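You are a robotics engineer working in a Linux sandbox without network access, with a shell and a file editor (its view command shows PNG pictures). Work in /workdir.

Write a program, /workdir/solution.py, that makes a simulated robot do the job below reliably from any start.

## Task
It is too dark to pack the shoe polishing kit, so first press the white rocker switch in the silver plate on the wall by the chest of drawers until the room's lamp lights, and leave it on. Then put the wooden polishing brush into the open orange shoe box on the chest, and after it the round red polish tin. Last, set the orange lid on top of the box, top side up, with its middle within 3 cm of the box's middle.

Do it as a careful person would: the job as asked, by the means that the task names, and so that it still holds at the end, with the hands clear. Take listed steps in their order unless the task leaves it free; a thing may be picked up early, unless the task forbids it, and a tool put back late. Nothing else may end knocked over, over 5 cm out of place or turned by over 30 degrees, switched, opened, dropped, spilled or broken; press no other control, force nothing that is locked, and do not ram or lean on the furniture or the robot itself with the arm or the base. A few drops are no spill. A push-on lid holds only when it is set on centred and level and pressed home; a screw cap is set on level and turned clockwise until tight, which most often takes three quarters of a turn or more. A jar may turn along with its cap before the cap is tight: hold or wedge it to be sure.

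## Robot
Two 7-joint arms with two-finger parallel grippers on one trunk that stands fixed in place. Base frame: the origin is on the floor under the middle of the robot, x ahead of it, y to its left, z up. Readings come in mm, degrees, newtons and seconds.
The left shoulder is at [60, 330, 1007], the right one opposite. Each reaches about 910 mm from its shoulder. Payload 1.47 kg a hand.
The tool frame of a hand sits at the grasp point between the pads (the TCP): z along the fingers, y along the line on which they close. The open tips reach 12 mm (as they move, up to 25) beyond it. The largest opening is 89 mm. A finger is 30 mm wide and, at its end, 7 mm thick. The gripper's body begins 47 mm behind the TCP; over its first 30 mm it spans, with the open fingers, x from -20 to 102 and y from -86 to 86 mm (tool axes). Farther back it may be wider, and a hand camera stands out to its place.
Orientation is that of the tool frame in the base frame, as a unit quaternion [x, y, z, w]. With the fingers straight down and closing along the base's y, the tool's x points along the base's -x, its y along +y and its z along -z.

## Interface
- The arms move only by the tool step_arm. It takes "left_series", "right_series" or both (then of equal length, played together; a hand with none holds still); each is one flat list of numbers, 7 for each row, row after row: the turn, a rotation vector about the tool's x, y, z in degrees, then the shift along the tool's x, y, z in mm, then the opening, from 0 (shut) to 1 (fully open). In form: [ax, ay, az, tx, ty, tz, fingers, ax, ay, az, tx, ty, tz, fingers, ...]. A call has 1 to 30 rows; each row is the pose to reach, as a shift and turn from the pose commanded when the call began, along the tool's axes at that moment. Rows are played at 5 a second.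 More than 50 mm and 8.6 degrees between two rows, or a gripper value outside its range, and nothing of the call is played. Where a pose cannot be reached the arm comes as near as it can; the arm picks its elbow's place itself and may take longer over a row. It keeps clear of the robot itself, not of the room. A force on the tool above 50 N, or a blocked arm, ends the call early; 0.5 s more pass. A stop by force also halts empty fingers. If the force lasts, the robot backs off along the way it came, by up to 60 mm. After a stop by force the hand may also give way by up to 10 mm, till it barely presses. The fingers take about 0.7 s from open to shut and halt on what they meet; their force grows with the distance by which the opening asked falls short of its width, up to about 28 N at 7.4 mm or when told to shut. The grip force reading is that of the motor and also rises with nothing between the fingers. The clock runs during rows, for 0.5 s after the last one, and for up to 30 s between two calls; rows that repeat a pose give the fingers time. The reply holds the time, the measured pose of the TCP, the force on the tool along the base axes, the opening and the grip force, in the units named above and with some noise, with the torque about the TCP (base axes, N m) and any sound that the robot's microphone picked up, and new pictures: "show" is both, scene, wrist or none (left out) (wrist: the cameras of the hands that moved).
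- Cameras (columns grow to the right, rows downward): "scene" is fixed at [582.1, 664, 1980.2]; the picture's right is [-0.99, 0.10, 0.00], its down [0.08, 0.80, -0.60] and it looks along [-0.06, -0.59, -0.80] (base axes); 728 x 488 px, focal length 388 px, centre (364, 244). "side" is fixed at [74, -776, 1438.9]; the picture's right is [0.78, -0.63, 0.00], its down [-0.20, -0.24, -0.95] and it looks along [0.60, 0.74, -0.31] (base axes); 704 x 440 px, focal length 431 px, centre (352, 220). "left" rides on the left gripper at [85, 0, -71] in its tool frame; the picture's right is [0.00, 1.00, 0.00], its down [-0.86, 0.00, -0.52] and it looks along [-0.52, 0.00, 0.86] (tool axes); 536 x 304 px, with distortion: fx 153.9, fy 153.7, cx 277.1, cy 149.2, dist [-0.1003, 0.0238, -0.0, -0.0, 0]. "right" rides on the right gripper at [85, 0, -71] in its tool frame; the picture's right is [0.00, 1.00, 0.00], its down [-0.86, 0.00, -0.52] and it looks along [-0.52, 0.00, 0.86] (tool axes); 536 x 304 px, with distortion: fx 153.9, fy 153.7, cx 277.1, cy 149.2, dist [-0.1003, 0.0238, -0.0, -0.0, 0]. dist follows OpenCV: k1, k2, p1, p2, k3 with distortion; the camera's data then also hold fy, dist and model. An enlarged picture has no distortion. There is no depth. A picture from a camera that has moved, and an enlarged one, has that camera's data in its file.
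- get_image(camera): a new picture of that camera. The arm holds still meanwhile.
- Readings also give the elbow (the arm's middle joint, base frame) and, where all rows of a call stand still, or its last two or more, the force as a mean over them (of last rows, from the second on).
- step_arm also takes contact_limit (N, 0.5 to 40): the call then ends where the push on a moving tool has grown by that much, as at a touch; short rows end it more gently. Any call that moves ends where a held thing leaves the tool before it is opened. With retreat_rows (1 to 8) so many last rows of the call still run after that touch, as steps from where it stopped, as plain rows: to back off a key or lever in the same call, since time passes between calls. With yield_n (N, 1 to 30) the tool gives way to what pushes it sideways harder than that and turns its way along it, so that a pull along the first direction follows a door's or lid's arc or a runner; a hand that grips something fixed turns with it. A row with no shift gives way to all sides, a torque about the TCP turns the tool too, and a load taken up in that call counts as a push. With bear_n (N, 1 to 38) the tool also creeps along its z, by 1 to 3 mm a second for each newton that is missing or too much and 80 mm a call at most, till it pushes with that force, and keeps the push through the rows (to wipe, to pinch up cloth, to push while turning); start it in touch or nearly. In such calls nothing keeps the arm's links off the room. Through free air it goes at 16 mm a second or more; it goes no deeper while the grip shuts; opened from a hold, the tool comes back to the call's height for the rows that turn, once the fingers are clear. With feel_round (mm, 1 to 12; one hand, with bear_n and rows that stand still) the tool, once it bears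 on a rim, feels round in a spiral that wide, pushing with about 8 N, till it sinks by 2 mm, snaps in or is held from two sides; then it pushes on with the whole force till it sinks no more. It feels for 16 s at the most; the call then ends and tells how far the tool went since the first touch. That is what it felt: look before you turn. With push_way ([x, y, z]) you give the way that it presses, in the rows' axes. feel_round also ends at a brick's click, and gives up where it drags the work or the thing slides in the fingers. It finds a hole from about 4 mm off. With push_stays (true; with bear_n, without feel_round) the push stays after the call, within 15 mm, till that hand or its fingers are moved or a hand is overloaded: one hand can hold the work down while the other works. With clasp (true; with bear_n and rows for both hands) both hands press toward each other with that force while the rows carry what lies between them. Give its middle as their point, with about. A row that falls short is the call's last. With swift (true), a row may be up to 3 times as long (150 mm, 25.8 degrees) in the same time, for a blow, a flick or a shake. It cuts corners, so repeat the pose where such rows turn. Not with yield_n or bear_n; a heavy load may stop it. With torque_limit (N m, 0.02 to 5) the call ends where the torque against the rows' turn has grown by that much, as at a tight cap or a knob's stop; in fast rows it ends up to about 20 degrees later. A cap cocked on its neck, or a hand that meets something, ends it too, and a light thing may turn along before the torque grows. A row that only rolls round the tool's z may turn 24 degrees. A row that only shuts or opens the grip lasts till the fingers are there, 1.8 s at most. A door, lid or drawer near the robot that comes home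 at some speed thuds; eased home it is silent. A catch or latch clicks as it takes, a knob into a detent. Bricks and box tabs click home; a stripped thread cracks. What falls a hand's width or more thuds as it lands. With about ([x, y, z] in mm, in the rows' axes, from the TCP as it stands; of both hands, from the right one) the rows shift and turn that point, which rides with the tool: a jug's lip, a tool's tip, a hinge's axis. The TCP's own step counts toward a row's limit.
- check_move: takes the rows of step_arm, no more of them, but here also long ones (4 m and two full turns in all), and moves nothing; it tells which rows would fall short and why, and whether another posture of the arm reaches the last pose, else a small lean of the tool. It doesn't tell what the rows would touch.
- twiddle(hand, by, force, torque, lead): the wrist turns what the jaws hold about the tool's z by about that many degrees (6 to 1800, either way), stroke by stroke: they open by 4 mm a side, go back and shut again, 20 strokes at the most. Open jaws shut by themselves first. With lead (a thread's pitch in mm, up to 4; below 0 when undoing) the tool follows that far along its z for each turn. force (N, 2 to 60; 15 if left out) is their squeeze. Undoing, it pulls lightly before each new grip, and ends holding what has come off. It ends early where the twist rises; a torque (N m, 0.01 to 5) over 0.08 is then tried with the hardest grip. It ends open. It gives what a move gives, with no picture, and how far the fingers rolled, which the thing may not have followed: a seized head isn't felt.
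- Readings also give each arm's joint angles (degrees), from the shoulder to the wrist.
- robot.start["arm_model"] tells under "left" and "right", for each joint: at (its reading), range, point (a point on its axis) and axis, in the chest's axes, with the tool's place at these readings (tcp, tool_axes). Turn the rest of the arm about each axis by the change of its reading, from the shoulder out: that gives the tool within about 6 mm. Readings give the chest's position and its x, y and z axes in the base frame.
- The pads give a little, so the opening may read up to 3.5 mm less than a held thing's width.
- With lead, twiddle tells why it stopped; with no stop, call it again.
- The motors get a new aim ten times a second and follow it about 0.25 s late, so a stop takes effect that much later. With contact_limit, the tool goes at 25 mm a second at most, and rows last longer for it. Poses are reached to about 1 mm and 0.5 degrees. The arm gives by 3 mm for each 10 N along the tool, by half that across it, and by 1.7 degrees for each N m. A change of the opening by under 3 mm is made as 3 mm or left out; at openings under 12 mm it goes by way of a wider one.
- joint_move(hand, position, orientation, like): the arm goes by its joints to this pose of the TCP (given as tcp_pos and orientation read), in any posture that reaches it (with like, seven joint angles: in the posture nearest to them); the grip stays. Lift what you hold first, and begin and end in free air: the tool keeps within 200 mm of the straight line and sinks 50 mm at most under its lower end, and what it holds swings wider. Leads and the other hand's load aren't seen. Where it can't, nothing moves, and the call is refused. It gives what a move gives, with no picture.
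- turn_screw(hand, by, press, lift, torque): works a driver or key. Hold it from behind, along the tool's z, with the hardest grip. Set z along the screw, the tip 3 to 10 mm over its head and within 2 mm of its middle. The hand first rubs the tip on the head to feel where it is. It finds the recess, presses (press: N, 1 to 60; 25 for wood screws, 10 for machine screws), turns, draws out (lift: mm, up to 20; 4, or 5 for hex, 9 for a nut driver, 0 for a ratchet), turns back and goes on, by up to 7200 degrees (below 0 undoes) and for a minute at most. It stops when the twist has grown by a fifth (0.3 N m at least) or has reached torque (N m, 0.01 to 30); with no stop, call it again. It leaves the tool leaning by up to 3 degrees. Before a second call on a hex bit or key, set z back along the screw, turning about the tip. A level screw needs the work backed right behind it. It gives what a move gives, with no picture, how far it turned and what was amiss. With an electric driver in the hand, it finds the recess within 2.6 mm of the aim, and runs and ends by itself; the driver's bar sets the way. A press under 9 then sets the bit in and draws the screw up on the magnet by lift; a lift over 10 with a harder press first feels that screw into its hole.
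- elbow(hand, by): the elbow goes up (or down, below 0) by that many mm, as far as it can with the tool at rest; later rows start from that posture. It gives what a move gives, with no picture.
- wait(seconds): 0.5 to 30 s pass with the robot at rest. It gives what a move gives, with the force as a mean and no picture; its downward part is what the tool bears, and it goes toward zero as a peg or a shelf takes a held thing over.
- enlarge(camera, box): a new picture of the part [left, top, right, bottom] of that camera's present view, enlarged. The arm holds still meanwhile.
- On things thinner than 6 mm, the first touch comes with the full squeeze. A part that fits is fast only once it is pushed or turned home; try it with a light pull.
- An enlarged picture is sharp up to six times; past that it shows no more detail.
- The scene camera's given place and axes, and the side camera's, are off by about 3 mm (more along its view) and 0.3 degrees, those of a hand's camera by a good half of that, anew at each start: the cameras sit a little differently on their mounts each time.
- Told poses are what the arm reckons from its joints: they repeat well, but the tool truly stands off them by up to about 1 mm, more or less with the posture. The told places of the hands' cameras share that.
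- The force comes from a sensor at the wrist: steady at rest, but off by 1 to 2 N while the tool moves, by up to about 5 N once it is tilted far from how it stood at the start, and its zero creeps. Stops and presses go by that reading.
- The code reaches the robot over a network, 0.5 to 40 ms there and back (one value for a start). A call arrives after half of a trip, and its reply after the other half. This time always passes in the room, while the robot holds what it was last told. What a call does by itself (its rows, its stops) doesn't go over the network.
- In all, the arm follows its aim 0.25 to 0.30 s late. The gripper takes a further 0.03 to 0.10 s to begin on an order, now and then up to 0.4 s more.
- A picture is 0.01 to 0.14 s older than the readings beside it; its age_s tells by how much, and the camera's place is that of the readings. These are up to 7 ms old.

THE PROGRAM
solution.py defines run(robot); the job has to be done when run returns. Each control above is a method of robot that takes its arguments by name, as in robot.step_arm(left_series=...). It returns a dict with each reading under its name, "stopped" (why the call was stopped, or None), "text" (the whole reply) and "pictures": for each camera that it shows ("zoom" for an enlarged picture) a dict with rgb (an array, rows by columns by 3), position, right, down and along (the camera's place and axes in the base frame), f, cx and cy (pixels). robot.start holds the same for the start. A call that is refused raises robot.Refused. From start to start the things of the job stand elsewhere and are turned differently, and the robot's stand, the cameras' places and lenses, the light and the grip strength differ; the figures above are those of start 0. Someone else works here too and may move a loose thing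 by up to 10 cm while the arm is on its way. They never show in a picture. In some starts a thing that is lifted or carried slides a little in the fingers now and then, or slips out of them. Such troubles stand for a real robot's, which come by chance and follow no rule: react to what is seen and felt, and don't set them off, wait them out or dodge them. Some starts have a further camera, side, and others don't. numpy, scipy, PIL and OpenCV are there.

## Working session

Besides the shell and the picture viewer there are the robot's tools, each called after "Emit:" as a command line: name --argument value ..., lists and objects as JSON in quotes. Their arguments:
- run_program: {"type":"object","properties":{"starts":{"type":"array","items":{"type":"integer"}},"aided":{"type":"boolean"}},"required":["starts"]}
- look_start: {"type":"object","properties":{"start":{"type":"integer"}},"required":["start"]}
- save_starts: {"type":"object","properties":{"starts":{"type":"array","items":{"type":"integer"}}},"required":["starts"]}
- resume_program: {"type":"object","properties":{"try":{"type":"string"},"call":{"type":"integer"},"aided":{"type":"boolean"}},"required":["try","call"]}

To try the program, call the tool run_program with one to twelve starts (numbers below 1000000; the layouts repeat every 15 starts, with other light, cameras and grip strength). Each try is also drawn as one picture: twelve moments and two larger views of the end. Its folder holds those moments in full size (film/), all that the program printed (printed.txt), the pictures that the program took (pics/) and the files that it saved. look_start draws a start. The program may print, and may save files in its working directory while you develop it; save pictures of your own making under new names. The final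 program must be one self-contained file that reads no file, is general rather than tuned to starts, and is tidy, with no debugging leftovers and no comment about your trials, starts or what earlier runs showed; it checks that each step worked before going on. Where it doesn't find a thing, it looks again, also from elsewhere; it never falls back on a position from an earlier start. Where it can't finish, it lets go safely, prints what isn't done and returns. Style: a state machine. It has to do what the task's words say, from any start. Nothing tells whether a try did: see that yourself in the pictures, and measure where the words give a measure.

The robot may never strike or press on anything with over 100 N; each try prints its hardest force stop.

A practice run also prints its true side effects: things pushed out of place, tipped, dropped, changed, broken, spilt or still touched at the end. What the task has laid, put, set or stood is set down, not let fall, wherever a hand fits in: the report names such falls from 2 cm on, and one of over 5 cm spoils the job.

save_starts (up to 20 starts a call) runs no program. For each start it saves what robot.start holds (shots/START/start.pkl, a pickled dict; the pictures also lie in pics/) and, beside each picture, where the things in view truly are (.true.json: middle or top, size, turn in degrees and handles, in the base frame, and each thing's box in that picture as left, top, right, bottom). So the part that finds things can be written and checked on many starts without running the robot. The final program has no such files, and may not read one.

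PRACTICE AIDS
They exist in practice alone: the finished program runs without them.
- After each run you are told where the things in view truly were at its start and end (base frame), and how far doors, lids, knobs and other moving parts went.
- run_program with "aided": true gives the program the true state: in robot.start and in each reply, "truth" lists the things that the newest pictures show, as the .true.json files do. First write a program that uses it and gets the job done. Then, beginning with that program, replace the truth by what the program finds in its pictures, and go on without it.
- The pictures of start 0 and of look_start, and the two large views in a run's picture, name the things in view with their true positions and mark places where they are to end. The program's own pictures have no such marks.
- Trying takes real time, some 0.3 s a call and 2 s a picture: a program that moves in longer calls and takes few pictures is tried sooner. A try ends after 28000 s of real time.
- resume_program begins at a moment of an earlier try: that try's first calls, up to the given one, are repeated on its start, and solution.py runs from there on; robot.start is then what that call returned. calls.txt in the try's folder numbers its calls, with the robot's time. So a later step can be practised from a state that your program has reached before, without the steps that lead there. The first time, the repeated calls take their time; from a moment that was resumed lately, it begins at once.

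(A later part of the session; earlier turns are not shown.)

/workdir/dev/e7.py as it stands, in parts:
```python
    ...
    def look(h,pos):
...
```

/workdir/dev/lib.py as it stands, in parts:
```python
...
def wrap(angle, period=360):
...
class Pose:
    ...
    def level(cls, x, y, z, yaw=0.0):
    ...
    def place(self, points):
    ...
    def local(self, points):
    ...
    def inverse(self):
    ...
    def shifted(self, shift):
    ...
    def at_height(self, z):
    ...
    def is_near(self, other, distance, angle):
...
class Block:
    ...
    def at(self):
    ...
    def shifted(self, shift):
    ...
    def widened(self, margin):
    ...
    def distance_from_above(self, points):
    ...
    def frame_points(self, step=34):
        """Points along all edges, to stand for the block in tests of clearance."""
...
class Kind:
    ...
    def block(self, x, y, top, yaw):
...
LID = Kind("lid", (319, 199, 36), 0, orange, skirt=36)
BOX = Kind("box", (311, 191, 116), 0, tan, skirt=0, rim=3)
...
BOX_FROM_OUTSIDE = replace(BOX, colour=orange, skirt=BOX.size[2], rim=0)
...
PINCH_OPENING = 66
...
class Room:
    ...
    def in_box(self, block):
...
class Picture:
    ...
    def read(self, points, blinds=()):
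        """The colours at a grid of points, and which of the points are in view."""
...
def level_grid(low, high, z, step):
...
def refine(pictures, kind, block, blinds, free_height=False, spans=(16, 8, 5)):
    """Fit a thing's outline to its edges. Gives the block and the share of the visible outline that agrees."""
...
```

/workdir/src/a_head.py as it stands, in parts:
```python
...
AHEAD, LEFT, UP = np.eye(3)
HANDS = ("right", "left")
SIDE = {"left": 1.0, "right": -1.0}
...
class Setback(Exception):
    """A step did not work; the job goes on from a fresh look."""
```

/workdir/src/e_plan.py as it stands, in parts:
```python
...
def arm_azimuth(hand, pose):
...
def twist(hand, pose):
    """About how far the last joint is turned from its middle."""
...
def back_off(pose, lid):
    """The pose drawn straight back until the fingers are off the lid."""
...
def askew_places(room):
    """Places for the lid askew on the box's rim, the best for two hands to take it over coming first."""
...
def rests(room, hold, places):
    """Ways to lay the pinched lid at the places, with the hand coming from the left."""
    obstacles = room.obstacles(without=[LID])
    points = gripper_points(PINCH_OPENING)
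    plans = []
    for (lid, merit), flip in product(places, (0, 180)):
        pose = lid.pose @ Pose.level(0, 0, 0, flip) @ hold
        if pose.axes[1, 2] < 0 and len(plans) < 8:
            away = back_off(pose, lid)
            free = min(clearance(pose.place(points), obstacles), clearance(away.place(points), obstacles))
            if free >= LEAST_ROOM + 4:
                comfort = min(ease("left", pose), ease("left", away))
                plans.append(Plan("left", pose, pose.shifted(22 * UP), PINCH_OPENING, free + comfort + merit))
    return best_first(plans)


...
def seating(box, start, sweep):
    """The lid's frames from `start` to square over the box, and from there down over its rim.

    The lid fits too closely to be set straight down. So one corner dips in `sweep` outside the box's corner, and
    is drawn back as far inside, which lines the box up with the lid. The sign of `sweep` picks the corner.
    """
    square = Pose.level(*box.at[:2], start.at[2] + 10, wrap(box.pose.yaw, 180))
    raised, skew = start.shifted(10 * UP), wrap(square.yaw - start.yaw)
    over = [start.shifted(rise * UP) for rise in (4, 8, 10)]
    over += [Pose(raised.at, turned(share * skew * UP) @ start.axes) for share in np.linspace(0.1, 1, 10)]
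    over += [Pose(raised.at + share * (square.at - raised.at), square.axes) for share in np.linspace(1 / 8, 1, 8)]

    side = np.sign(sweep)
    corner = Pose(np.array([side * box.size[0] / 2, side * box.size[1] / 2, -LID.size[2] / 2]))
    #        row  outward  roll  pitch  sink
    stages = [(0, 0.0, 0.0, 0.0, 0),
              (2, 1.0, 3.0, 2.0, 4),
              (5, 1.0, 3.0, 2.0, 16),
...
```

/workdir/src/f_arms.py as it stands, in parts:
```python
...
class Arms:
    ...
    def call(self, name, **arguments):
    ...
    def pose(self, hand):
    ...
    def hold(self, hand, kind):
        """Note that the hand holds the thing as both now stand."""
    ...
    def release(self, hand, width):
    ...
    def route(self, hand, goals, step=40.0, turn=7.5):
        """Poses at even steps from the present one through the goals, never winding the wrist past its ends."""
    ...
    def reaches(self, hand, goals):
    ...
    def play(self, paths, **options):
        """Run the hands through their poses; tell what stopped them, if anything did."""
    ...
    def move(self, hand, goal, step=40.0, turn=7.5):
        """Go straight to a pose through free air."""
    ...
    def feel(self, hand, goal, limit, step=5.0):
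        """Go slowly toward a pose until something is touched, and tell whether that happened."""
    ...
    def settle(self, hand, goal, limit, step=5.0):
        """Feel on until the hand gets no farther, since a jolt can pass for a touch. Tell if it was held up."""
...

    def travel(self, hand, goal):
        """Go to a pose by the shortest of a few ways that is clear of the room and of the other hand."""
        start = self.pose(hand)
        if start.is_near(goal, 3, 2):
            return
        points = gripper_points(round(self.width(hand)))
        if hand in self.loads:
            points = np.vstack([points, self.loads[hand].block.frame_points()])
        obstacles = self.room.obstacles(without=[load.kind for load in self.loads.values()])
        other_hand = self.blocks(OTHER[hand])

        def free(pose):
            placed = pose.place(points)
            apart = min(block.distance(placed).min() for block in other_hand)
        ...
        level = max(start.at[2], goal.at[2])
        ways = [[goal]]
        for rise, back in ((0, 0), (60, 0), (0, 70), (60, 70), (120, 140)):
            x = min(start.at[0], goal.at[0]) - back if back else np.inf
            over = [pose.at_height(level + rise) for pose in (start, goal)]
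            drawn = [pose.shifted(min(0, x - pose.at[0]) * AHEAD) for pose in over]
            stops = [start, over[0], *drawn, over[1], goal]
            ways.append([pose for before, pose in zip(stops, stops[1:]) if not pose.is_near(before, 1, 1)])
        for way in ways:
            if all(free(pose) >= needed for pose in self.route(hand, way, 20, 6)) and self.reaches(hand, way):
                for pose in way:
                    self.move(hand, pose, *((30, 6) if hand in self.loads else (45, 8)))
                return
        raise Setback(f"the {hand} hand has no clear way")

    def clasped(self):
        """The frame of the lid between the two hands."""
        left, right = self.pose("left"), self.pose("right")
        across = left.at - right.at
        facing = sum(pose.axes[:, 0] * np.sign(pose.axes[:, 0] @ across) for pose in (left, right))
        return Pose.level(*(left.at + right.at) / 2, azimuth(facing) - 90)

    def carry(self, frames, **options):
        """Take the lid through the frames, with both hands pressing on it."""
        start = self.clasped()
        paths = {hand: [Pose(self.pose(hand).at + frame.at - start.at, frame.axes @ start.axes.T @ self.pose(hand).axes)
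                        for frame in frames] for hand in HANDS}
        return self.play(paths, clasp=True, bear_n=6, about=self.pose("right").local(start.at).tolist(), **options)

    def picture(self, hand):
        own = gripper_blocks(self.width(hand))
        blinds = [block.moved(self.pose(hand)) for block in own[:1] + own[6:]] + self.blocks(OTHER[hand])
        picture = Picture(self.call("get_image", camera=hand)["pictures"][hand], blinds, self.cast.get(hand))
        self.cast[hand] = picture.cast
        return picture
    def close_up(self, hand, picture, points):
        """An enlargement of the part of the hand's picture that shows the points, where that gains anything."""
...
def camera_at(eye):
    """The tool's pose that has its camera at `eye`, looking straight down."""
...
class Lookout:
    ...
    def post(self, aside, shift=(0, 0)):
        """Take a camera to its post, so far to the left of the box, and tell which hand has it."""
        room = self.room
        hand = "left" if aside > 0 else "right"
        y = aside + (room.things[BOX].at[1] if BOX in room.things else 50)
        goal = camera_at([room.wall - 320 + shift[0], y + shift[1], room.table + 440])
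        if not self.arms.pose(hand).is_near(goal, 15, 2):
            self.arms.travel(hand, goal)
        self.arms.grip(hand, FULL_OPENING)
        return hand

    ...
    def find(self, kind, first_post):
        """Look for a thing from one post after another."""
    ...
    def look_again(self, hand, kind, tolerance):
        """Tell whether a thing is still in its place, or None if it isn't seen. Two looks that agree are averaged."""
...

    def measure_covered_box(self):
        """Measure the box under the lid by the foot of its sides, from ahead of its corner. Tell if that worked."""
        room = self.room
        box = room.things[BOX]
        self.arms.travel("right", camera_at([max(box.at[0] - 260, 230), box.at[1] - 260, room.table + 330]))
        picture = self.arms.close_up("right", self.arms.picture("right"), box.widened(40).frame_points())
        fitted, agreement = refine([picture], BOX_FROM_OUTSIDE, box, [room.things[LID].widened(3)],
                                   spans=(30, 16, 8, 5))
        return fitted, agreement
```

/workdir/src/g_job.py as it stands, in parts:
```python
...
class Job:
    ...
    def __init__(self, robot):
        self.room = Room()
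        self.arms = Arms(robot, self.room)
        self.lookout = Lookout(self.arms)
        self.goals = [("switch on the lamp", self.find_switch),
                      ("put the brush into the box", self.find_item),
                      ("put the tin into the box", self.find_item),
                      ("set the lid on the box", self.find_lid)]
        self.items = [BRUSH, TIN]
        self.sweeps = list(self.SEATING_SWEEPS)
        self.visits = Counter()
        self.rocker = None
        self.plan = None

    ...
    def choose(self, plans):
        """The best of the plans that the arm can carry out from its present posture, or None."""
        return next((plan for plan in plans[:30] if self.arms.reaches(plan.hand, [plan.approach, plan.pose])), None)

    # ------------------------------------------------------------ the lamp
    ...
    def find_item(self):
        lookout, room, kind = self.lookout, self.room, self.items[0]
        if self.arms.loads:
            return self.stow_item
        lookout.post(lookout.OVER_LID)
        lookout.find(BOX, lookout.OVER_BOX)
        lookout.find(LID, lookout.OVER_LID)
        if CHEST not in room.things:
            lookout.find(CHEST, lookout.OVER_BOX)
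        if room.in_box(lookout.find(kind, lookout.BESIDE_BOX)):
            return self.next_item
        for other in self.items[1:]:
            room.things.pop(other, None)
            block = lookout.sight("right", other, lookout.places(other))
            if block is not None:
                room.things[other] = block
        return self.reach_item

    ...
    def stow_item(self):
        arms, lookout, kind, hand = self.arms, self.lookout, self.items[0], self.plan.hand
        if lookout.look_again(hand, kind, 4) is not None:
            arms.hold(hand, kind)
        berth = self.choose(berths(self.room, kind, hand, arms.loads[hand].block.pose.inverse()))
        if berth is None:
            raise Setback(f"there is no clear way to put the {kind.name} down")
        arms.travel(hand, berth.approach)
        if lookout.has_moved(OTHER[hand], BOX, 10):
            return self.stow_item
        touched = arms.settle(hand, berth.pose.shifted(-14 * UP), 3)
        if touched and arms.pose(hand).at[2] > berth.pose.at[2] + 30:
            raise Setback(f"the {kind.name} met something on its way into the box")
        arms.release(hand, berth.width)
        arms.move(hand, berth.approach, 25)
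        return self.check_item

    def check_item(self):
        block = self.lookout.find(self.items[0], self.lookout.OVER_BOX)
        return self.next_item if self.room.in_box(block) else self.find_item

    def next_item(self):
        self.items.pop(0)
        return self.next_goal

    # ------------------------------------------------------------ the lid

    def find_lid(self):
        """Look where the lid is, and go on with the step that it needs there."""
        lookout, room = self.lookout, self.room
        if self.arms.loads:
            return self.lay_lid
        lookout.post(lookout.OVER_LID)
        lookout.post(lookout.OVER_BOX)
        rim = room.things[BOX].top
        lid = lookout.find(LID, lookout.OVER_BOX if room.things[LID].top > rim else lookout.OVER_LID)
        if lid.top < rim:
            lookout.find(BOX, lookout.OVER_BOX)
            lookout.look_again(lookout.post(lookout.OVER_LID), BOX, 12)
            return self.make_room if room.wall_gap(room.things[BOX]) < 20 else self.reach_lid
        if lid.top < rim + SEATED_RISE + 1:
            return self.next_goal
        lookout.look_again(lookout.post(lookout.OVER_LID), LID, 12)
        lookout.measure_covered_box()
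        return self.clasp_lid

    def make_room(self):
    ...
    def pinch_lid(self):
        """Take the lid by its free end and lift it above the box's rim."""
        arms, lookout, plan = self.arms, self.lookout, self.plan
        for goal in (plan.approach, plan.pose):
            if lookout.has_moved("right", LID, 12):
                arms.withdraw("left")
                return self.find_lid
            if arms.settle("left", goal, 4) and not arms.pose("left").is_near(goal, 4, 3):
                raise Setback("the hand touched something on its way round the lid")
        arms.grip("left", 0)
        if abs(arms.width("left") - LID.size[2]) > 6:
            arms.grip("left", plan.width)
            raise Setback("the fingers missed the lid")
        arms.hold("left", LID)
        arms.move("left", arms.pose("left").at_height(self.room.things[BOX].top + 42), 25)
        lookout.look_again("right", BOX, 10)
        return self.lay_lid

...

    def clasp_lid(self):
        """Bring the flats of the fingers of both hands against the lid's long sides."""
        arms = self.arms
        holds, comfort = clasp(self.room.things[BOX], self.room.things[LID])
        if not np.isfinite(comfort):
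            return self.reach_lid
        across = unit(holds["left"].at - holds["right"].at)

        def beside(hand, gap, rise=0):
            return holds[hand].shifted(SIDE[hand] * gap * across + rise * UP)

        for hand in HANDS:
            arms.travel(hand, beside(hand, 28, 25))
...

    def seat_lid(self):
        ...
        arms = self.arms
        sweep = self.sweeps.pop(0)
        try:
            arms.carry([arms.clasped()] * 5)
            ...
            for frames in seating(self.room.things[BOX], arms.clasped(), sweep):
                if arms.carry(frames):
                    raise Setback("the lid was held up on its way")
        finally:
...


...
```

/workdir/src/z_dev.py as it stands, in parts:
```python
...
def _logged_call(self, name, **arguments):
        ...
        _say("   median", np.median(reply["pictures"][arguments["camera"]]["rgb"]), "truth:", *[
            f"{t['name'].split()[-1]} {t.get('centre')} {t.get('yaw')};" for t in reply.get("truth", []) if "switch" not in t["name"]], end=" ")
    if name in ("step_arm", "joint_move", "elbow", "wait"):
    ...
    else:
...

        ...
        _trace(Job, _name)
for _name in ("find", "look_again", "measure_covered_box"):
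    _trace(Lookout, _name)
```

Emit:
resume_program --try "021_start0" --call 118 --aided true

```text
start 0: the program ran to its end; ended at 192 s after 56 calls; force stops 0; side effects: none; picture: runs/024_start0/film.png
truly, at the start (base frame, mm): light switch rocker middle [786.0, -330.0, 1243.0], turned to -7.0 degrees (shut -7.0, open 7.0); black polishing brush middle [427.0, -156.0, 878.0], turned 146.0 degrees; shoe box middle [622.0, 30.0, 918.0], turned 180.0 degrees; sealed shoe polish tin middle [664.0, -157.0, 871.0], turned 142.0 degrees; box lid middle [622.0, 320.0, 878.0], turned 90.0 degrees
truly, at the end (base frame, mm): light switch rocker middle [786.0, -330.0, 1243.0], turned to 7.0 degrees (shut -7.0, open 7.0); black polishing brush middle [557.0, 20.0, 882.0], turned -140.0 degrees; shoe box middle [622.0, 30.0, 918.0], turned 180.0 degrees; sealed shoe polish tin middle [694.0, 65.0, 875.0], turned -175.0 degrees; box lid middle [619.0, 318.0, 878.0], turned 89.0 degrees; top chest drawer middle [514.0, 100.0, 733.0], slid to 0.0 (shut 0.0, open 313.0)
truly, parts that move: light switch rocker turns from -7 (shut) to 7 (open) degrees: -7 at the start, -7 to 7 on the way, 7 at the end; top chest drawer slides from 0 (shut) to 313 (open) mm: 0 at the start, 0 to 0 on the way, 0 at the end
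<plan left [525.3, 476.7, 880.0] [45.0, -0.0, -90.0] w=66 m=17.9> 35.6 28.0
10 35.6 [621.0, 318.0, 888.0] 90.0 1 [-0.01, 0.01, -0.17] 28.0
40 35.6 [620.0, 318.0, 918.0] 90.0 1 [0.02, 0.04, -0.17] 28.1
60 35.6 [622.0, 320.0, 938.0] 90.0 0 [0.03, 0.05, -0.14] 27.8
80 35.6 [621.0, 318.0, 957.0] 90.0 1 [-0.03, -0.01, -0.2] 27.7
100 35.6 [621.0, 318.0, 978.0] 90.0 1 [0.03, 0.05, -0.18] 27.3
120 35.6 [622.0, 318.0, 997.0] 90.0 1 [0.0, 0.02, -0.19] 27.0
140 35.6 [622.0, 318.0, 1019.0] 90.0 0 [0.03, 0.06, -0.18] 28.3
160 35.6 [622.0, 319.0, 1037.0] 90.0 1 [-0.02, 0.01, -0.25] 27.5
140 35.6 [622.0, 319.0, 1019.0] 90.0 0 [-0.02, 0.01, -0.19] 28.2
60 35.6 [622.0, 319.0, 937.0] 90.0 1 [0.05, 0.08, -0.17] 27.8
<plan left [524.3, 476.7, 880.0] [45.0, -0.0, -90.0] w=66 m=17.9> 36.0 28.3
10 36.0 [622.0, 319.0, 889.0] 90.0 0 [-0.03, 0.0, -0.19] 28.3
40 35.6 [622.0, 319.0, 918.0] 90.0 1 [-0.03, 0.0, -0.18] 27.7
60 35.6 [623.0, 320.0, 938.0] 90.0 1 [-0.02, 0.0, -0.22] 27.3
80 35.6 [622.0, 319.0, 958.0] 90.0 1 [0.05, 0.08, -0.23] 28.2
100 35.6 [622.0, 319.0, 976.0] 90.0 1 [-0.04, -0.01, -0.14] 28.3
120 35.6 [622.0, 319.0, 998.0] 90.0 1 [-0.05, -0.01, -0.21] 28.0
140 35.6 [622.0, 318.0, 1018.0] 90.0 1 [0.0, 0.03, -0.19] 27.8
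160 35.6 [623.0, 320.0, 1038.0] 90.0 1 [0.02, 0.05, -0.17] 28.0
140 35.6 [622.0, 319.0, 1017.0] 90.0 1 [0.02, 0.06, -0.15] 28.0
60 35.6 [622.0, 319.0, 936.0] 90.0 1 [0.02, 0.06, -0.21] 28.1
```

```bash
cd /workdir && python - <<'E'
def sub(path, old, new):
    s=open(path).read()
    assert s.count(old)==1,(path,old,s.count(old))
    open(path,'w').write(s.replace(old,new))
def between(path,a,b,new):
    s=open(path).read()
    i=s.index(a); j=s.index(b,i) if b else len(s)
    open(path,'w').write(s[:i]+new+s[j:])
F='/workdir/src/f_arms.py'; G='/workdir/src/g_job.py'; E='/workdir/src/e_plan.py'
sub(F,'''    def travel(self, hand, goal):
        """Go to a pose by the shortest of a few ways that is clear of the room and of the other hand."""
        start = self.pose(hand)
        if start.is_near(goal, 3, 2):
            return
''','''    def way(self, hand, goal):
        """The stops on the shortest of a few ways that is clear of the room and of the other hand, or None."""
        start = self.pose(hand)
        if start.is_near(goal, 3, 2):
            return []
''')
between(F,'''        for way in ways:
            if all(free''','''    def clasped''','''        for way in ways:
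            if all(free(pose) >= needed for pose in self.route(hand, way, 20, 6)) and self.reaches(hand, way):
                return way
        return None

    def travel(self, hand, goal):
        stops = self.way(hand, goal)
        if stops is None:
            raise NoWay(f"the {hand} hand has no clear way")
        for stop in stops:
            self.move(hand, stop, *((30, 6) if hand in self.loads else (45, 8)))

    def stand(self, hand, goal):
        """Go to a pose high in free air, and have the elbow up there, since it drifts aside in straight moves."""
        if not self.pose(hand).is_near(goal, 15, 2):
            try:
                self.travel(hand, goal)
            except NoWay:
                self.feel(hand, self.pose(hand).at_height(goal.at[2]), 10)
        like = [-SIDE[hand] * arm_azimuth(hand, goal), -25, 0, 110, 0, 75, SIDE[hand] * twist(hand, goal)]
        drift = np.abs(np.subtract(self.readings[hand + "_joint angles"], like))[[0, 2]].max()
        if drift > 22 or not self.pose(hand).is_near(goal, 15, 2):
            self.call("joint_move", hand=hand, position=goal.at.tolist(), like=like,
                      orientation=Rotation.from_matrix(goal.axes).as_quat().tolist())

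''')
sub('/workdir/src/a_head.py','''    """A step did not work; the job goes on from a fresh look."""
''','''    """A step did not work; the job goes on from a fresh look."""


class NoWay(Setback):
    """A hand cannot get to its place by straight moves."""
''')
sub(F,'''        goal = camera_at([room.wall - 320 + shift[0], y + shift[1], room.table + 440])
        if not self.arms.pose(hand).is_near(goal, 15, 2):
            self.arms.travel(hand, goal)
''','''        self.arms.stand(hand, camera_at([room.wall - 320 + shift[0], y + shift[1], room.table + 440]))
''')
between(F,'''    def measure_covered_box''',None,'''    def covered_box_has_moved(self):
        """Look under the lid at the foot of the box's sides, and tell whether the box has left its place."""
        room, arms = self.room, self.arms
        box = room.things[BOX]
        arms.stand("right", camera_at([max(box.at[0] - 260, 230), box.at[1] - 260, room.table + 330]))
        picture = arms.close_up("right", arms.picture("right"), box.widened(60).frame_points())

        def fit(shift):
            return refine([picture], BOX_FROM_OUTSIDE, box.shifted(shift), [room.things[LID].widened(3)],
                          spans=(30, 16, 8, 5))

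        now, agreement = fit(np.zeros(3))
        if agreement < 0.7:
            shifts = level_grid((-100, -100), (101, 101), 0, 40).reshape(-1, 3)
            now, agreement = max(map(fit, shifts), key=lambda fitted: fitted[1])
        if agreement < 0.7 or now.pose.is_near(box.pose, 12, 4):
            return False
        room.things[BOX] = now
        return True

''')
sub(F,'''    def carry(self, frames, **options):
        """Take the lid through the frames, with both hands pressing on it."""
''','''    def carry(self, frames, **options):
        """Take the lid through the frames with both hands pressing on it, and tell whether it got to the last."""
''')
sub(F,'''        paths = {hand: [Pose(self.pose(hand).at + frame.at - start.at, frame.axes @ start.axes.T @ self.pose(hand).axes)
                        for frame in frames] for hand in HANDS}
        return self.play(paths, clasp=True, bear_n=6, about=self.pose("right").local(start.at).tolist(), **options)
''','''        steps = [Pose(frame.at - start.at, frame.axes @ start.axes.T) for frame in frames]
        paths = {hand: [Pose(self.pose(hand).at + step.at, step.axes @ self.pose(hand).axes) for step in steps]
                 for hand in HANDS}
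        self.play(paths, clasp=True, bear_n=6, about=self.pose("right").local(start.at).tolist(), **options)
        return self.clasped().is_near(frames[-1], 8, 4)
''')
sub(E,'''    square = Pose.level(*box.at[:2], start.at[2] + 10, wrap(box.pose.yaw, 180))
    raised, skew = start.shifted(10 * UP), wrap(square.yaw - start.yaw)
    over = [start.shifted(rise * UP) for rise in (4, 8, 10)]
''','''    square = Pose.level(*box.at[:2], box.top + LID.size[2] / 2 + 10, wrap(box.pose.yaw, 180))
    raised, skew = start.at_height(square.at[2]), wrap(square.yaw - start.yaw)
    over = [start.shifted(share * (raised.at - start.at)) for share in (0.4, 0.8, 1)]
''')
# job
sub(G,'''        self.sweeps = list(self.SEATING_SWEEPS)
''','')
sub(G,'''        """The best of the plans that the arm can carry out from its present posture, or None."""
        return next((plan for plan in plans[:30] if self.arms.reaches(plan.hand, [plan.approach, plan.pose])), None)
''','''        """The best of the plans that the arm can carry out, or None. After repeated setbacks others come first."""
        spurned = self.visits[self.recover] // 2
        plans = plans[spurned:30] + plans[:spurned]
        return next((plan for plan in plans if self.arms.reaches(plan.hand, [plan.approach, plan.pose])), None)
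''')
sub(G,'''        if room.in_box(lookout.find(kind, lookout.BESIDE_BOX)):
            return self.next_item
''','''        stowed = kind in room.things and room.in_box(room.things[kind])
        if room.in_box(lookout.find(kind, lookout.OVER_BOX if stowed else lookout.BESIDE_BOX)):
            self.items.pop(0)
            return self.next_goal
''')
between(G,'''        return self.check_item
''','''    # ------------------------------------------------------------ the lid''','''        return self.find_item

''')
sub(G,'''            return self.lay_lid
        lookout.post(lookout.OVER_LID)''','''            return self.carry_lid
        lookout.post(lookout.OVER_LID)''')
sub(G,'''        lookout.measure_covered_box()
        return self.clasp_lid
''','''        lookout.covered_box_has_moved()
        lookout.post(lookout.OVER_BOX)
        centred = np.linalg.norm((room.things[LID].at - room.things[BOX].at)[:2]) < 20
        return self.next_goal if centred and self.visits[self.seat_lid] >= len(self.SEATING_SWEEPS) else self.clasp_lid
''')
sub(G,'''        """Take the lid by its free end and lift it above the box's rim."""''','''        """Take the lid by a free corner and lift it above the box's rim."""''')
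between(G,'''        arms.move("left", arms.pose("left").at_height(self.room.things[BOX].top + 42), 25)
''','''    def clasp_lid''','''        arms.move("left", arms.pose("left").at_height(self.room.things[BOX].top + 50), 25)
        lookout.look_again("right", BOX, 10)
        return self.carry_lid

    def carry_lid(self):
        """Bring the lid askew over the box. One that no longer hangs level is laid down to be taken anew."""
        arms, lookout, room = self.arms, self.lookout, self.room
        if lookout.look_again(lookout.post(lookout.OVER_BOX), LID, 14) is None:
            return self.lay_lid
        arms.hold("left", LID)
        rest = self.choose(rests(room, arms.loads["left"].block.pose.inverse(), askew_places(room)))
        if rest is None:
            raise Setback("there is no clear way to lay the lid on the box")
        arms.travel("left", rest.approach)
        if lookout.look_again("right", LID, 14) is False or lookout.covered_box_has_moved():
            return self.carry_lid
        return self.lay_lid

    def lay_lid(self):
        """Lay the lid on what is under it. One hand cannot seat it on the box, as its lower finger is in the way."""
        arms, room = self.arms, self.room
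        box, lid = room.things[BOX], room.things[LID]
        ground = box.top if box.distance_from_above(lid.at) < 0 else room.table
        down = arms.pose("left").shifted((ground - lid.bottom) * UP)
        arms.settle("left", down.shifted(6 * UP), 10, step=4)
        if not arms.settle("left", down.shifted(-14 * UP), 2.5, step=3):
            raise Setback("the lid did not come to lie on anything")
        arms.release("left", PINCH_OPENING)
        arms.move("left", back_off(arms.pose("left"), room.things[LID]), 20)
        return self.find_lid

''')
sub(G,'''        sweep = self.sweeps.pop(0)
''','''        sweep = self.SEATING_SWEEPS[(self.visits[self.seat_lid] - 1) % len(self.SEATING_SWEEPS)]
''')
sub(G,'''                if arms.carry(frames):
''','''                if not arms.carry(frames):
''')
sub(E,'''pose.shifted(22 * UP), PINCH_OPENING''','''pose.shifted(30 * UP), PINCH_OPENING''')
sub('/workdir/src/z_dev.py','"measure_covered_box"','"covered_box_has_moved"')
sub('/workdir/src/z_dev.py','''{t.get('yaw')};"''','''{t.get('yaw')}{' TILT ' + str(t['tilt']) if t.get('tilt', 0) > 2 else ''};"''')
sub('/workdir/src/z_dev.py','''if "switch" not in t["name"]]''','''if "switch" not in t["name"] and "drawer" not in t["name"]]''')
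E
./build.sh dev
```

```text
(no output)
```

Emit:
run_program --starts '[0,4,5,6,7,8,9,11,12,13,14,15]' --aided true

```text
start 0: the program ran to its end; ended at 584 s after 488 calls; force stops 0; side effects: none; picture: runs/025_start0/film.png
truly, at the start (base frame, mm): light switch rocker middle [786.0, -330.0, 1243.0], turned to -7.0 degrees (shut -7.0, open 7.0); black polishing brush middle [427.0, -156.0, 878.0], turned 146.0 degrees; shoe box middle [622.0, 30.0, 918.0], turned 180.0 degrees; sealed shoe polish tin middle [664.0, -157.0, 871.0], turned 142.0 degrees; box lid middle [622.0, 320.0, 878.0], turned 90.0 degrees
truly, at the end (base frame, mm): light switch rocker middle [786.0, -330.0, 1243.0], turned to 7.0 degrees (shut -7.0, open 7.0); black polishing brush middle [553.0, 16.0, 882.0], turned -148.0 degrees; shoe box middle [614.0, 24.0, 918.0], turned 180.0 degrees; sealed shoe polish tin middle [676.0, 43.0, 875.0], turned 162.0 degrees; box lid middle [614.0, 23.0, 963.0], turned 0.0 degrees
truly, parts that move: light switch rocker turns from -7 (shut) to 7 (open) degrees: -7 at the start, -7 to 7 on the way, 7 at the end; top chest drawer slides from 0 (shut) to 313 (open) mm: 0 at the start, 0 to 0 on the way, 0 at the end; second chest drawer slides from 0 (shut) to 313 (open) mm: 0 at the start, 0 to 0 on the way, 0 at the end
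Trying to set the lid on the box: the lid slipped out of the fingers.
The kit is packed.

start 4: the program ran to its end; ended at 551 s after 453 calls; force stops 0; side effects: none; picture: runs/025_start4/film.png
truly, at the start (base frame, mm): light switch rocker middle [786.0, -280.0, 1243.0], turned to -7.0 degrees (shut -7.0, open 7.0); black polishing brush middle [531.0, -73.0, 878.0], turned 12.0 degrees; shoe box middle [536.0, 80.0, 918.0], turned -180.0 degrees; sealed shoe polish tin middle [697.0, -156.0, 871.0], turned 85.0 degrees; box lid middle [536.0, 370.0, 878.0], turned 90.0 degrees
truly, at the end (base frame, mm): light switch rocker middle [786.0, -280.0, 1243.0], turned to 7.0 degrees (shut -7.0, open 7.0); black polishing brush middle [465.0, 99.0, 882.0], turned 20.0 degrees; shoe box middle [528.0, 72.0, 918.0], turned 180.0 degrees; sealed shoe polish tin middle [626.0, 90.0, 875.0], turned 77.0 degrees; box lid middle [528.0, 72.0, 963.0], turned 0.0 degrees
truly, parts that move: light switch rocker turns from -7 (shut) to 7 (open) degrees: -7 at the start, -7 to 7 on the way, 7 at the end; top chest drawer slides from 0 (shut) to 313 (open) mm: 0 at the start, 0 to 0 on the way, 0 at the end; second chest drawer slides from 0 (shut) to 313 (open) mm: 0 at the start, 0 to 0 on the way, 0 at the end
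The kit is packed.

start 5: the program ran to its end; ended at 267 s after 215 calls; force stops 0; side effects: none; picture: runs/025_start5/film.png
truly, at the start (base frame, mm): light switch rocker middle [736.0, -330.0, 1243.0], turned to -7.0 degrees (shut -7.0, open 7.0); black polishing brush middle [391.0, -196.0, 878.0], turned -132.0 degrees; shoe box middle [541.0, 14.0, 918.0], turned -3.0 degrees; sealed shoe polish tin middle [536.0, -214.0, 871.0], turned 113.0 degrees; box lid middle [550.0, 320.0, 878.0], turned 90.0 degrees
truly, at the end (base frame, mm): light switch rocker middle [736.0, -330.0, 1243.0], turned to 7.0 degrees (shut -7.0, open 7.0); black polishing brush middle [469.0, 0.0, 882.0], turned -144.0 degrees; shoe box middle [534.0, 6.0, 918.0], turned -4.0 degrees; sealed shoe polish tin middle [604.0, 17.0, 875.0], turned 129.0 degrees; box lid middle [534.0, 6.0, 963.0], turned -4.0 degrees
truly, parts that move: light switch rocker turns from -7 (shut) to 7 (open) degrees: -7 at the start, -7 to 7 on the way, 7 at the end; top chest drawer slides from 0 (shut) to 313 (open) mm: 0 at the start, 0 to 0 on the way, 0 at the end; second chest drawer slides from 0 (shut) to 313 (open) mm: 0 at the start, 0 to 0 on the way, 0 at the end
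The kit is packed.

start 6: the program ran to its end; ended at 250 s after 203 calls; force stops 0; side effects: none; picture: runs/025_start6/film.png
truly, at the start (base frame, mm): light switch rocker middle [786.0, -330.0, 1243.0], turned to -7.0 degrees (shut -7.0, open 7.0); black polishing brush middle [499.0, -189.0, 878.0], turned 102.0 degrees; shoe box middle [613.0, 30.0, 918.0], turned 180.0 degrees; sealed shoe polish tin middle [656.0, -166.0, 871.0], turned 56.0 degrees; box lid middle [613.0, 320.0, 878.0], turned 90.0 degrees
truly, at the end (base frame, mm): light switch rocker middle [786.0, -330.0, 1243.0], turned to 7.0 degrees (shut -7.0, open 7.0); black polishing brush middle [541.0, 12.0, 882.0], turned -140.0 degrees; shoe box middle [604.0, 21.0, 918.0], turned 180.0 degrees; sealed shoe polish tin middle [679.0, 56.0, 875.0], turned 64.0 degrees; box lid middle [604.0, 21.0, 963.0], turned 0.0 degrees
truly, parts that move: light switch rocker turns from -7 (shut) to 7 (open) degrees: -7 at the start, -7 to 7 on the way, 7 at the end; top chest drawer slides from 0 (shut) to 313 (open) mm: 0 at the start, 0 to 0 on the way, 0 at the end; second chest drawer slides from 0 (shut) to 313 (open) mm: 0 at the start, 0 to 0 on the way, 0 at the end
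The kit is packed.

start 7: the program ran to its end; ended at 511 s after 419 calls; force stops 0; side effects: none; picture: runs/025_start7/film.png
truly, at the start (base frame, mm): light switch rocker middle [786.0, -330.0, 1243.0], turned to -7.0 degrees (shut -7.0, open 7.0); black polishing brush middle [461.0, -200.0, 878.0], turned -158.0 degrees; shoe box middle [524.0, 30.0, 918.0], turned 180.0 degrees; sealed shoe polish tin middle [636.0, -199.0, 871.0], turned 107.0 degrees; box lid middle [524.0, 320.0, 878.0], turned 90.0 degrees
truly, at the end (base frame, mm): light switch rocker middle [786.0, -330.0, 1243.0], turned to 7.0 degrees (shut -7.0, open 7.0); black polishing brush middle [451.0, 16.0, 882.0], turned -150.0 degrees; shoe box middle [517.0, 22.0, 918.0], turned -180.0 degrees; sealed shoe polish tin middle [588.0, 42.0, 875.0], turned 92.0 degrees; box lid middle [517.0, 22.0, 963.0], turned 0.0 degrees
truly, parts that move: light switch rocker turns from -7 (shut) to 7 (open) degrees: -7 at the start, -7 to 7 on the way, 7 at the end; top chest drawer slides from 0 (shut) to 313 (open) mm: 0 at the start, 0 to 0 on the way, 0 at the end; second chest drawer slides from 0 (shut) to 313 (open) mm: 0 at the start, 0 to 0 on the way, 0 at the end
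Trying to put the tin into the box: the tin slipped out of the fingers.
The kit is packed.

start 8: the program ran to its end; ended at 255 s after 208 calls; force stops 0; side effects: none; picture: runs/025_start8/film.png
truly, at the start (base frame, mm): light switch rocker middle [786.0, -280.0, 1243.0], turned to -7.0 degrees (shut -7.0, open 7.0); black polishing brush middle [448.0, -155.0, 878.0], turned 28.0 degrees; shoe box middle [522.0, 80.0, 918.0], turned -180.0 degrees; sealed shoe polish tin middle [597.0, -100.0, 871.0], turned 93.0 degrees; box lid middle [522.0, 370.0, 878.0], turned 90.0 degrees
truly, at the end (base frame, mm): light switch rocker middle [786.0, -280.0, 1243.0], turned to 7.0 degrees (shut -7.0, open 7.0); black polishing brush middle [449.0, 65.0, 882.0], turned 40.0 degrees; shoe box middle [513.0, 74.0, 918.0], turned 180.0 degrees; sealed shoe polish tin middle [575.0, 91.0, 875.0], turned 100.0 degrees; box lid middle [513.0, 73.0, 963.0], turned 0.0 degrees
truly, parts that move: light switch rocker turns from -7 (shut) to 7 (open) degrees: -7 at the start, -7 to 7 on the way, 7 at the end; top chest drawer slides from 0 (shut) to 313 (open) mm: 0 at the start, 0 to 0 on the way, 0 at the end; second chest drawer slides from 0 (shut) to 313 (open) mm: 0 at the start, 0 to 0 on the way, 0 at the end
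Trying to put the tin into the box: the tin slipped out of the fingers.
The kit is packed.

start 9: the program ran to its end; ended at 215 s after 240 calls; force stops 0; side effects: none; picture: runs/025_start9/film.png
truly, at the start (base frame, mm): light switch rocker middle [786.0, -280.0, 1243.0], turned to -7.0 degrees (shut -7.0, open 7.0); black polishing brush middle [593.0, -120.0, 878.0], turned -167.0 degrees; shoe box middle [610.0, 80.0, 918.0], turned -180.0 degrees; sealed shoe polish tin middle [739.0, -86.0, 871.0], turned 10.0 degrees; box lid middle [610.0, 370.0, 878.0], turned 90.0 degrees
truly, at the end (base frame, mm): light switch rocker middle [786.0, -280.0, 1243.0], turned to 7.0 degrees (shut -7.0, open 7.0); black polishing brush middle [601.0, -161.0, 882.0], turned -169.0 degrees; shoe box middle [610.0, 80.0, 918.0], turned -180.0 degrees; sealed shoe polish tin middle [739.0, -86.0, 871.0], turned 10.0 degrees; box lid middle [610.0, 370.0, 878.0], turned 90.0 degrees; top chest drawer middle [514.0, 150.0, 733.0], slid to 0.0 (shut 0.0, open 313.0)
truly, parts that move: light switch rocker turns from -7 (shut) to 7 (open) degrees: -7 at the start, -7 to 7 on the way, 7 at the end; top chest drawer slides from 0 (shut) to 313 (open) mm: 0 at the start, 0 to 0 on the way, 0 at the end; second chest drawer slides from 0 (shut) to 313 (open) mm: 0 at the start, 0 to 0 on the way, 0 at the end
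Trying to put the brush into the box: the brush slipped out of the fingers.
Trying to put the brush into the box: the brush is no longer to be seen where it was.
Trying to put the brush into the box: the brush is no longer to be seen where it was.
Trying to put the brush into the box: the brush is no longer to be seen where it was.
Trying to put the brush into the box: the brush is no longer to be seen where it was.
Trying to put the brush into the box: the brush is no longer to be seen where it was.
Trying to put the brush into the box: the brush is no longer to be seen where it was.
Trying to put the brush into the box: the brush is no longer to be seen where it was.
Not done: put the brush into the box; put the tin into the box; set the lid on the box

start 11: the program ran to its end; ended at 238 s after 194 calls; force stops 0; side effects: none; picture: runs/025_start11/film.png
truly, at the start (base frame, mm): light switch rocker middle [736.0, -280.0, 1243.0], turned to -7.0 degrees (shut -7.0, open 7.0); black polishing brush middle [404.0, -139.0, 878.0], turned -23.0 degrees; shoe box middle [567.0, 80.0, 918.0], turned 180.0 degrees; sealed shoe polish tin middle [548.0, -86.0, 871.0], turned 160.0 degrees; box lid middle [567.0, 370.0, 878.0], turned 90.0 degrees
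truly, at the end (base frame, mm): light switch rocker middle [736.0, -280.0, 1243.0], turned to 7.0 degrees (shut -7.0, open 7.0); black polishing brush middle [496.0, 100.0, 882.0], turned -21.0 degrees; shoe box middle [561.0, 72.0, 918.0], turned 180.0 degrees; sealed shoe polish tin middle [632.0, 107.0, 875.0], turned 170.0 degrees; box lid middle [561.0, 72.0, 963.0], turned 0.0 degrees
truly, parts that move: light switch rocker turns from -7 (shut) to 7 (open) degrees: -7 at the start, -7 to 7 on the way, 7 at the end; top chest drawer slides from 0 (shut) to 313 (open) mm: 0 at the start, 0 to 0 on the way, 0 at the end; second chest drawer slides from 0 (shut) to 313 (open) mm: 0 at the start, 0 to 0 on the way, 0 at the end
The kit is packed.

start 12: the program ran to its end; ended at 343 s after 279 calls; force stops 0; side effects: none; picture: runs/025_start12/film.png
truly, at the start (base frame, mm): light switch rocker middle [736.0, -330.0, 1243.0], turned to -7.0 degrees (shut -7.0, open 7.0); black polishing brush middle [422.0, -177.0, 878.0], turned -131.0 degrees; shoe box middle [497.0, 30.0, 918.0], turned 180.0 degrees; sealed shoe polish tin middle [585.0, -211.0, 871.0], turned 69.0 degrees; box lid middle [497.0, 320.0, 878.0], turned 90.0 degrees
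truly, at the end (base frame, mm): light switch rocker middle [736.0, -330.0, 1243.0], turned to 7.0 degrees (shut -7.0, open 7.0); black polishing brush middle [425.0, 14.0, 882.0], turned -141.0 degrees; shoe box middle [490.0, 21.0, 918.0], turned 180.0 degrees; sealed shoe polish tin middle [535.0, 19.0, 875.0], turned -155.0 degrees; box lid middle [490.0, 21.0, 963.0], turned 0.0 degrees
truly, parts that move: light switch rocker turns from -7 (shut) to 7 (open) degrees: -7 at the start, -7 to 7 on the way, 7 at the end; top chest drawer slides from 0 (shut) to 313 (open) mm: 0 at the start, 0 to 0 on the way, 0 at the end; second chest drawer slides from 0 (shut) to 313 (open) mm: 0 at the start, 0 to 0 on the way, 0 at the end
Trying to put the brush into the box: the brush slipped out of the fingers.
The kit is packed.

start 13: the program ran to its end; ended at 701 s after 573 calls; force stops 0; side effects: none; picture: runs/025_start13/film.png
truly, at the start (base frame, mm): light switch rocker middle [686.0, -280.0, 1243.0], turned to -7.0 degrees (shut -7.0, open 7.0); black polishing brush middle [301.0, 9.0, 878.0], turned 74.0 degrees; shoe box middle [544.0, 80.0, 918.0], turned -180.0 degrees; sealed shoe polish tin middle [597.0, -161.0, 871.0], turned 81.0 degrees; box lid middle [545.0, 370.0, 878.0], turned 90.0 degrees
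truly, at the end (base frame, mm): light switch rocker middle [686.0, -280.0, 1243.0], turned to 7.0 degrees (shut -7.0, open 7.0); black polishing brush middle [573.0, 85.0, 882.0], turned 30.0 degrees; shoe box middle [509.0, 74.0, 918.0], turned -180.0 degrees; sealed shoe polish tin middle [445.0, 67.0, 875.0], turned 62.0 degrees; box lid middle [509.0, 73.0, 963.0], turned 0.0 degrees; top chest drawer middle [414.0, 150.0, 733.0], slid to 0.0 (shut 0.0, open 313.0)
truly, parts that move: light switch rocker turns from -7 (shut) to 7 (open) degrees: -7 at the start, -7 to 7 on the way, 7 at the end; top chest drawer slides from 0 (shut) to 313 (open) mm: 0 at the start, 0 to 0 on the way, 0 at the end; second chest drawer slides from 0 (shut) to 313 (open) mm: 0 at the start, 0 to 0 on the way, 0 at the end
Trying to set the lid on the box: it found no way there; nothing moved.
Not done: set the lid on the box

start 14: the program ran to its end; ended at 368 s after 302 calls; force stops 0; side effects: none; picture: runs/025_start14/film.png
truly, at the start (base frame, mm): light switch rocker middle [736.0, -330.0, 1243.0], turned to -7.0 degrees (shut -7.0, open 7.0); black polishing brush middle [419.0, -215.0, 878.0], turned 5.0 degrees; shoe box middle [521.0, 16.0, 918.0], turned -11.0 degrees; sealed shoe polish tin middle [704.0, -179.0, 871.0], turned 167.0 degrees; box lid middle [578.0, 320.0, 878.0], turned 90.0 degrees
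truly, at the end (base frame, mm): light switch rocker middle [736.0, -330.0, 1243.0], turned to 7.0 degrees (shut -7.0, open 7.0); black polishing brush middle [448.0, 14.0, 882.0], turned 29.0 degrees; shoe box middle [511.0, 9.0, 918.0], turned -12.0 degrees; sealed shoe polish tin middle [586.0, 14.0, 875.0], turned 164.0 degrees; box lid middle [511.0, 9.0, 963.0], turned -11.0 degrees
truly, parts that move: light switch rocker turns from -7 (shut) to 7 (open) degrees: -7 at the start, -7 to 7 on the way, 7 at the end; top chest drawer slides from 0 (shut) to 313 (open) mm: 0 at the start, 0 to 0 on the way, 0 at the end; second chest drawer slides from 0 (shut) to 313 (open) mm: 0 at the start, 0 to 0 on the way, 0 at the end
Trying to put the tin into the box: the fingers missed the tin.
The kit is packed.

start 15: the program ran to its end; ended at 232 s after 184 calls; force stops 0; side effects: none; picture: runs/025_start15/film.png
truly, at the start (base frame, mm): light switch rocker middle [786.0, -330.0, 1243.0], turned to -7.0 degrees (shut -7.0, open 7.0); black polishing brush middle [427.0, -156.0, 878.0], turned 146.0 degrees; shoe box middle [622.0, 30.0, 918.0], turned -180.0 degrees; sealed shoe polish tin middle [664.0, -157.0, 871.0], turned 142.0 degrees; box lid middle [622.0, 320.0, 878.0], turned 90.0 degrees
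truly, at the end (base frame, mm): light switch rocker middle [786.0, -330.0, 1243.0], turned to 7.0 degrees (shut -7.0, open 7.0); black polishing brush middle [548.0, 11.0, 882.0], turned -141.0 degrees; shoe box middle [615.0, 21.0, 918.0], turned 180.0 degrees; sealed shoe polish tin middle [667.0, 38.0, 875.0], turned 161.0 degrees; box lid middle [615.0, 21.0, 963.0], turned 0.0 degrees
truly, parts that move: light switch rocker turns from -7 (shut) to 7 (open) degrees: -7 at the start, -7 to 7 on the way, 7 at the end; top chest drawer slides from 0 (shut) to 313 (open) mm: 0 at the start, 0 to 0 on the way, 0 at the end; second chest drawer slides from 0 (shut) to 313 (open) mm: 0 at the start, 0 to 0 on the way, 0 at the end
The kit is packed.
```

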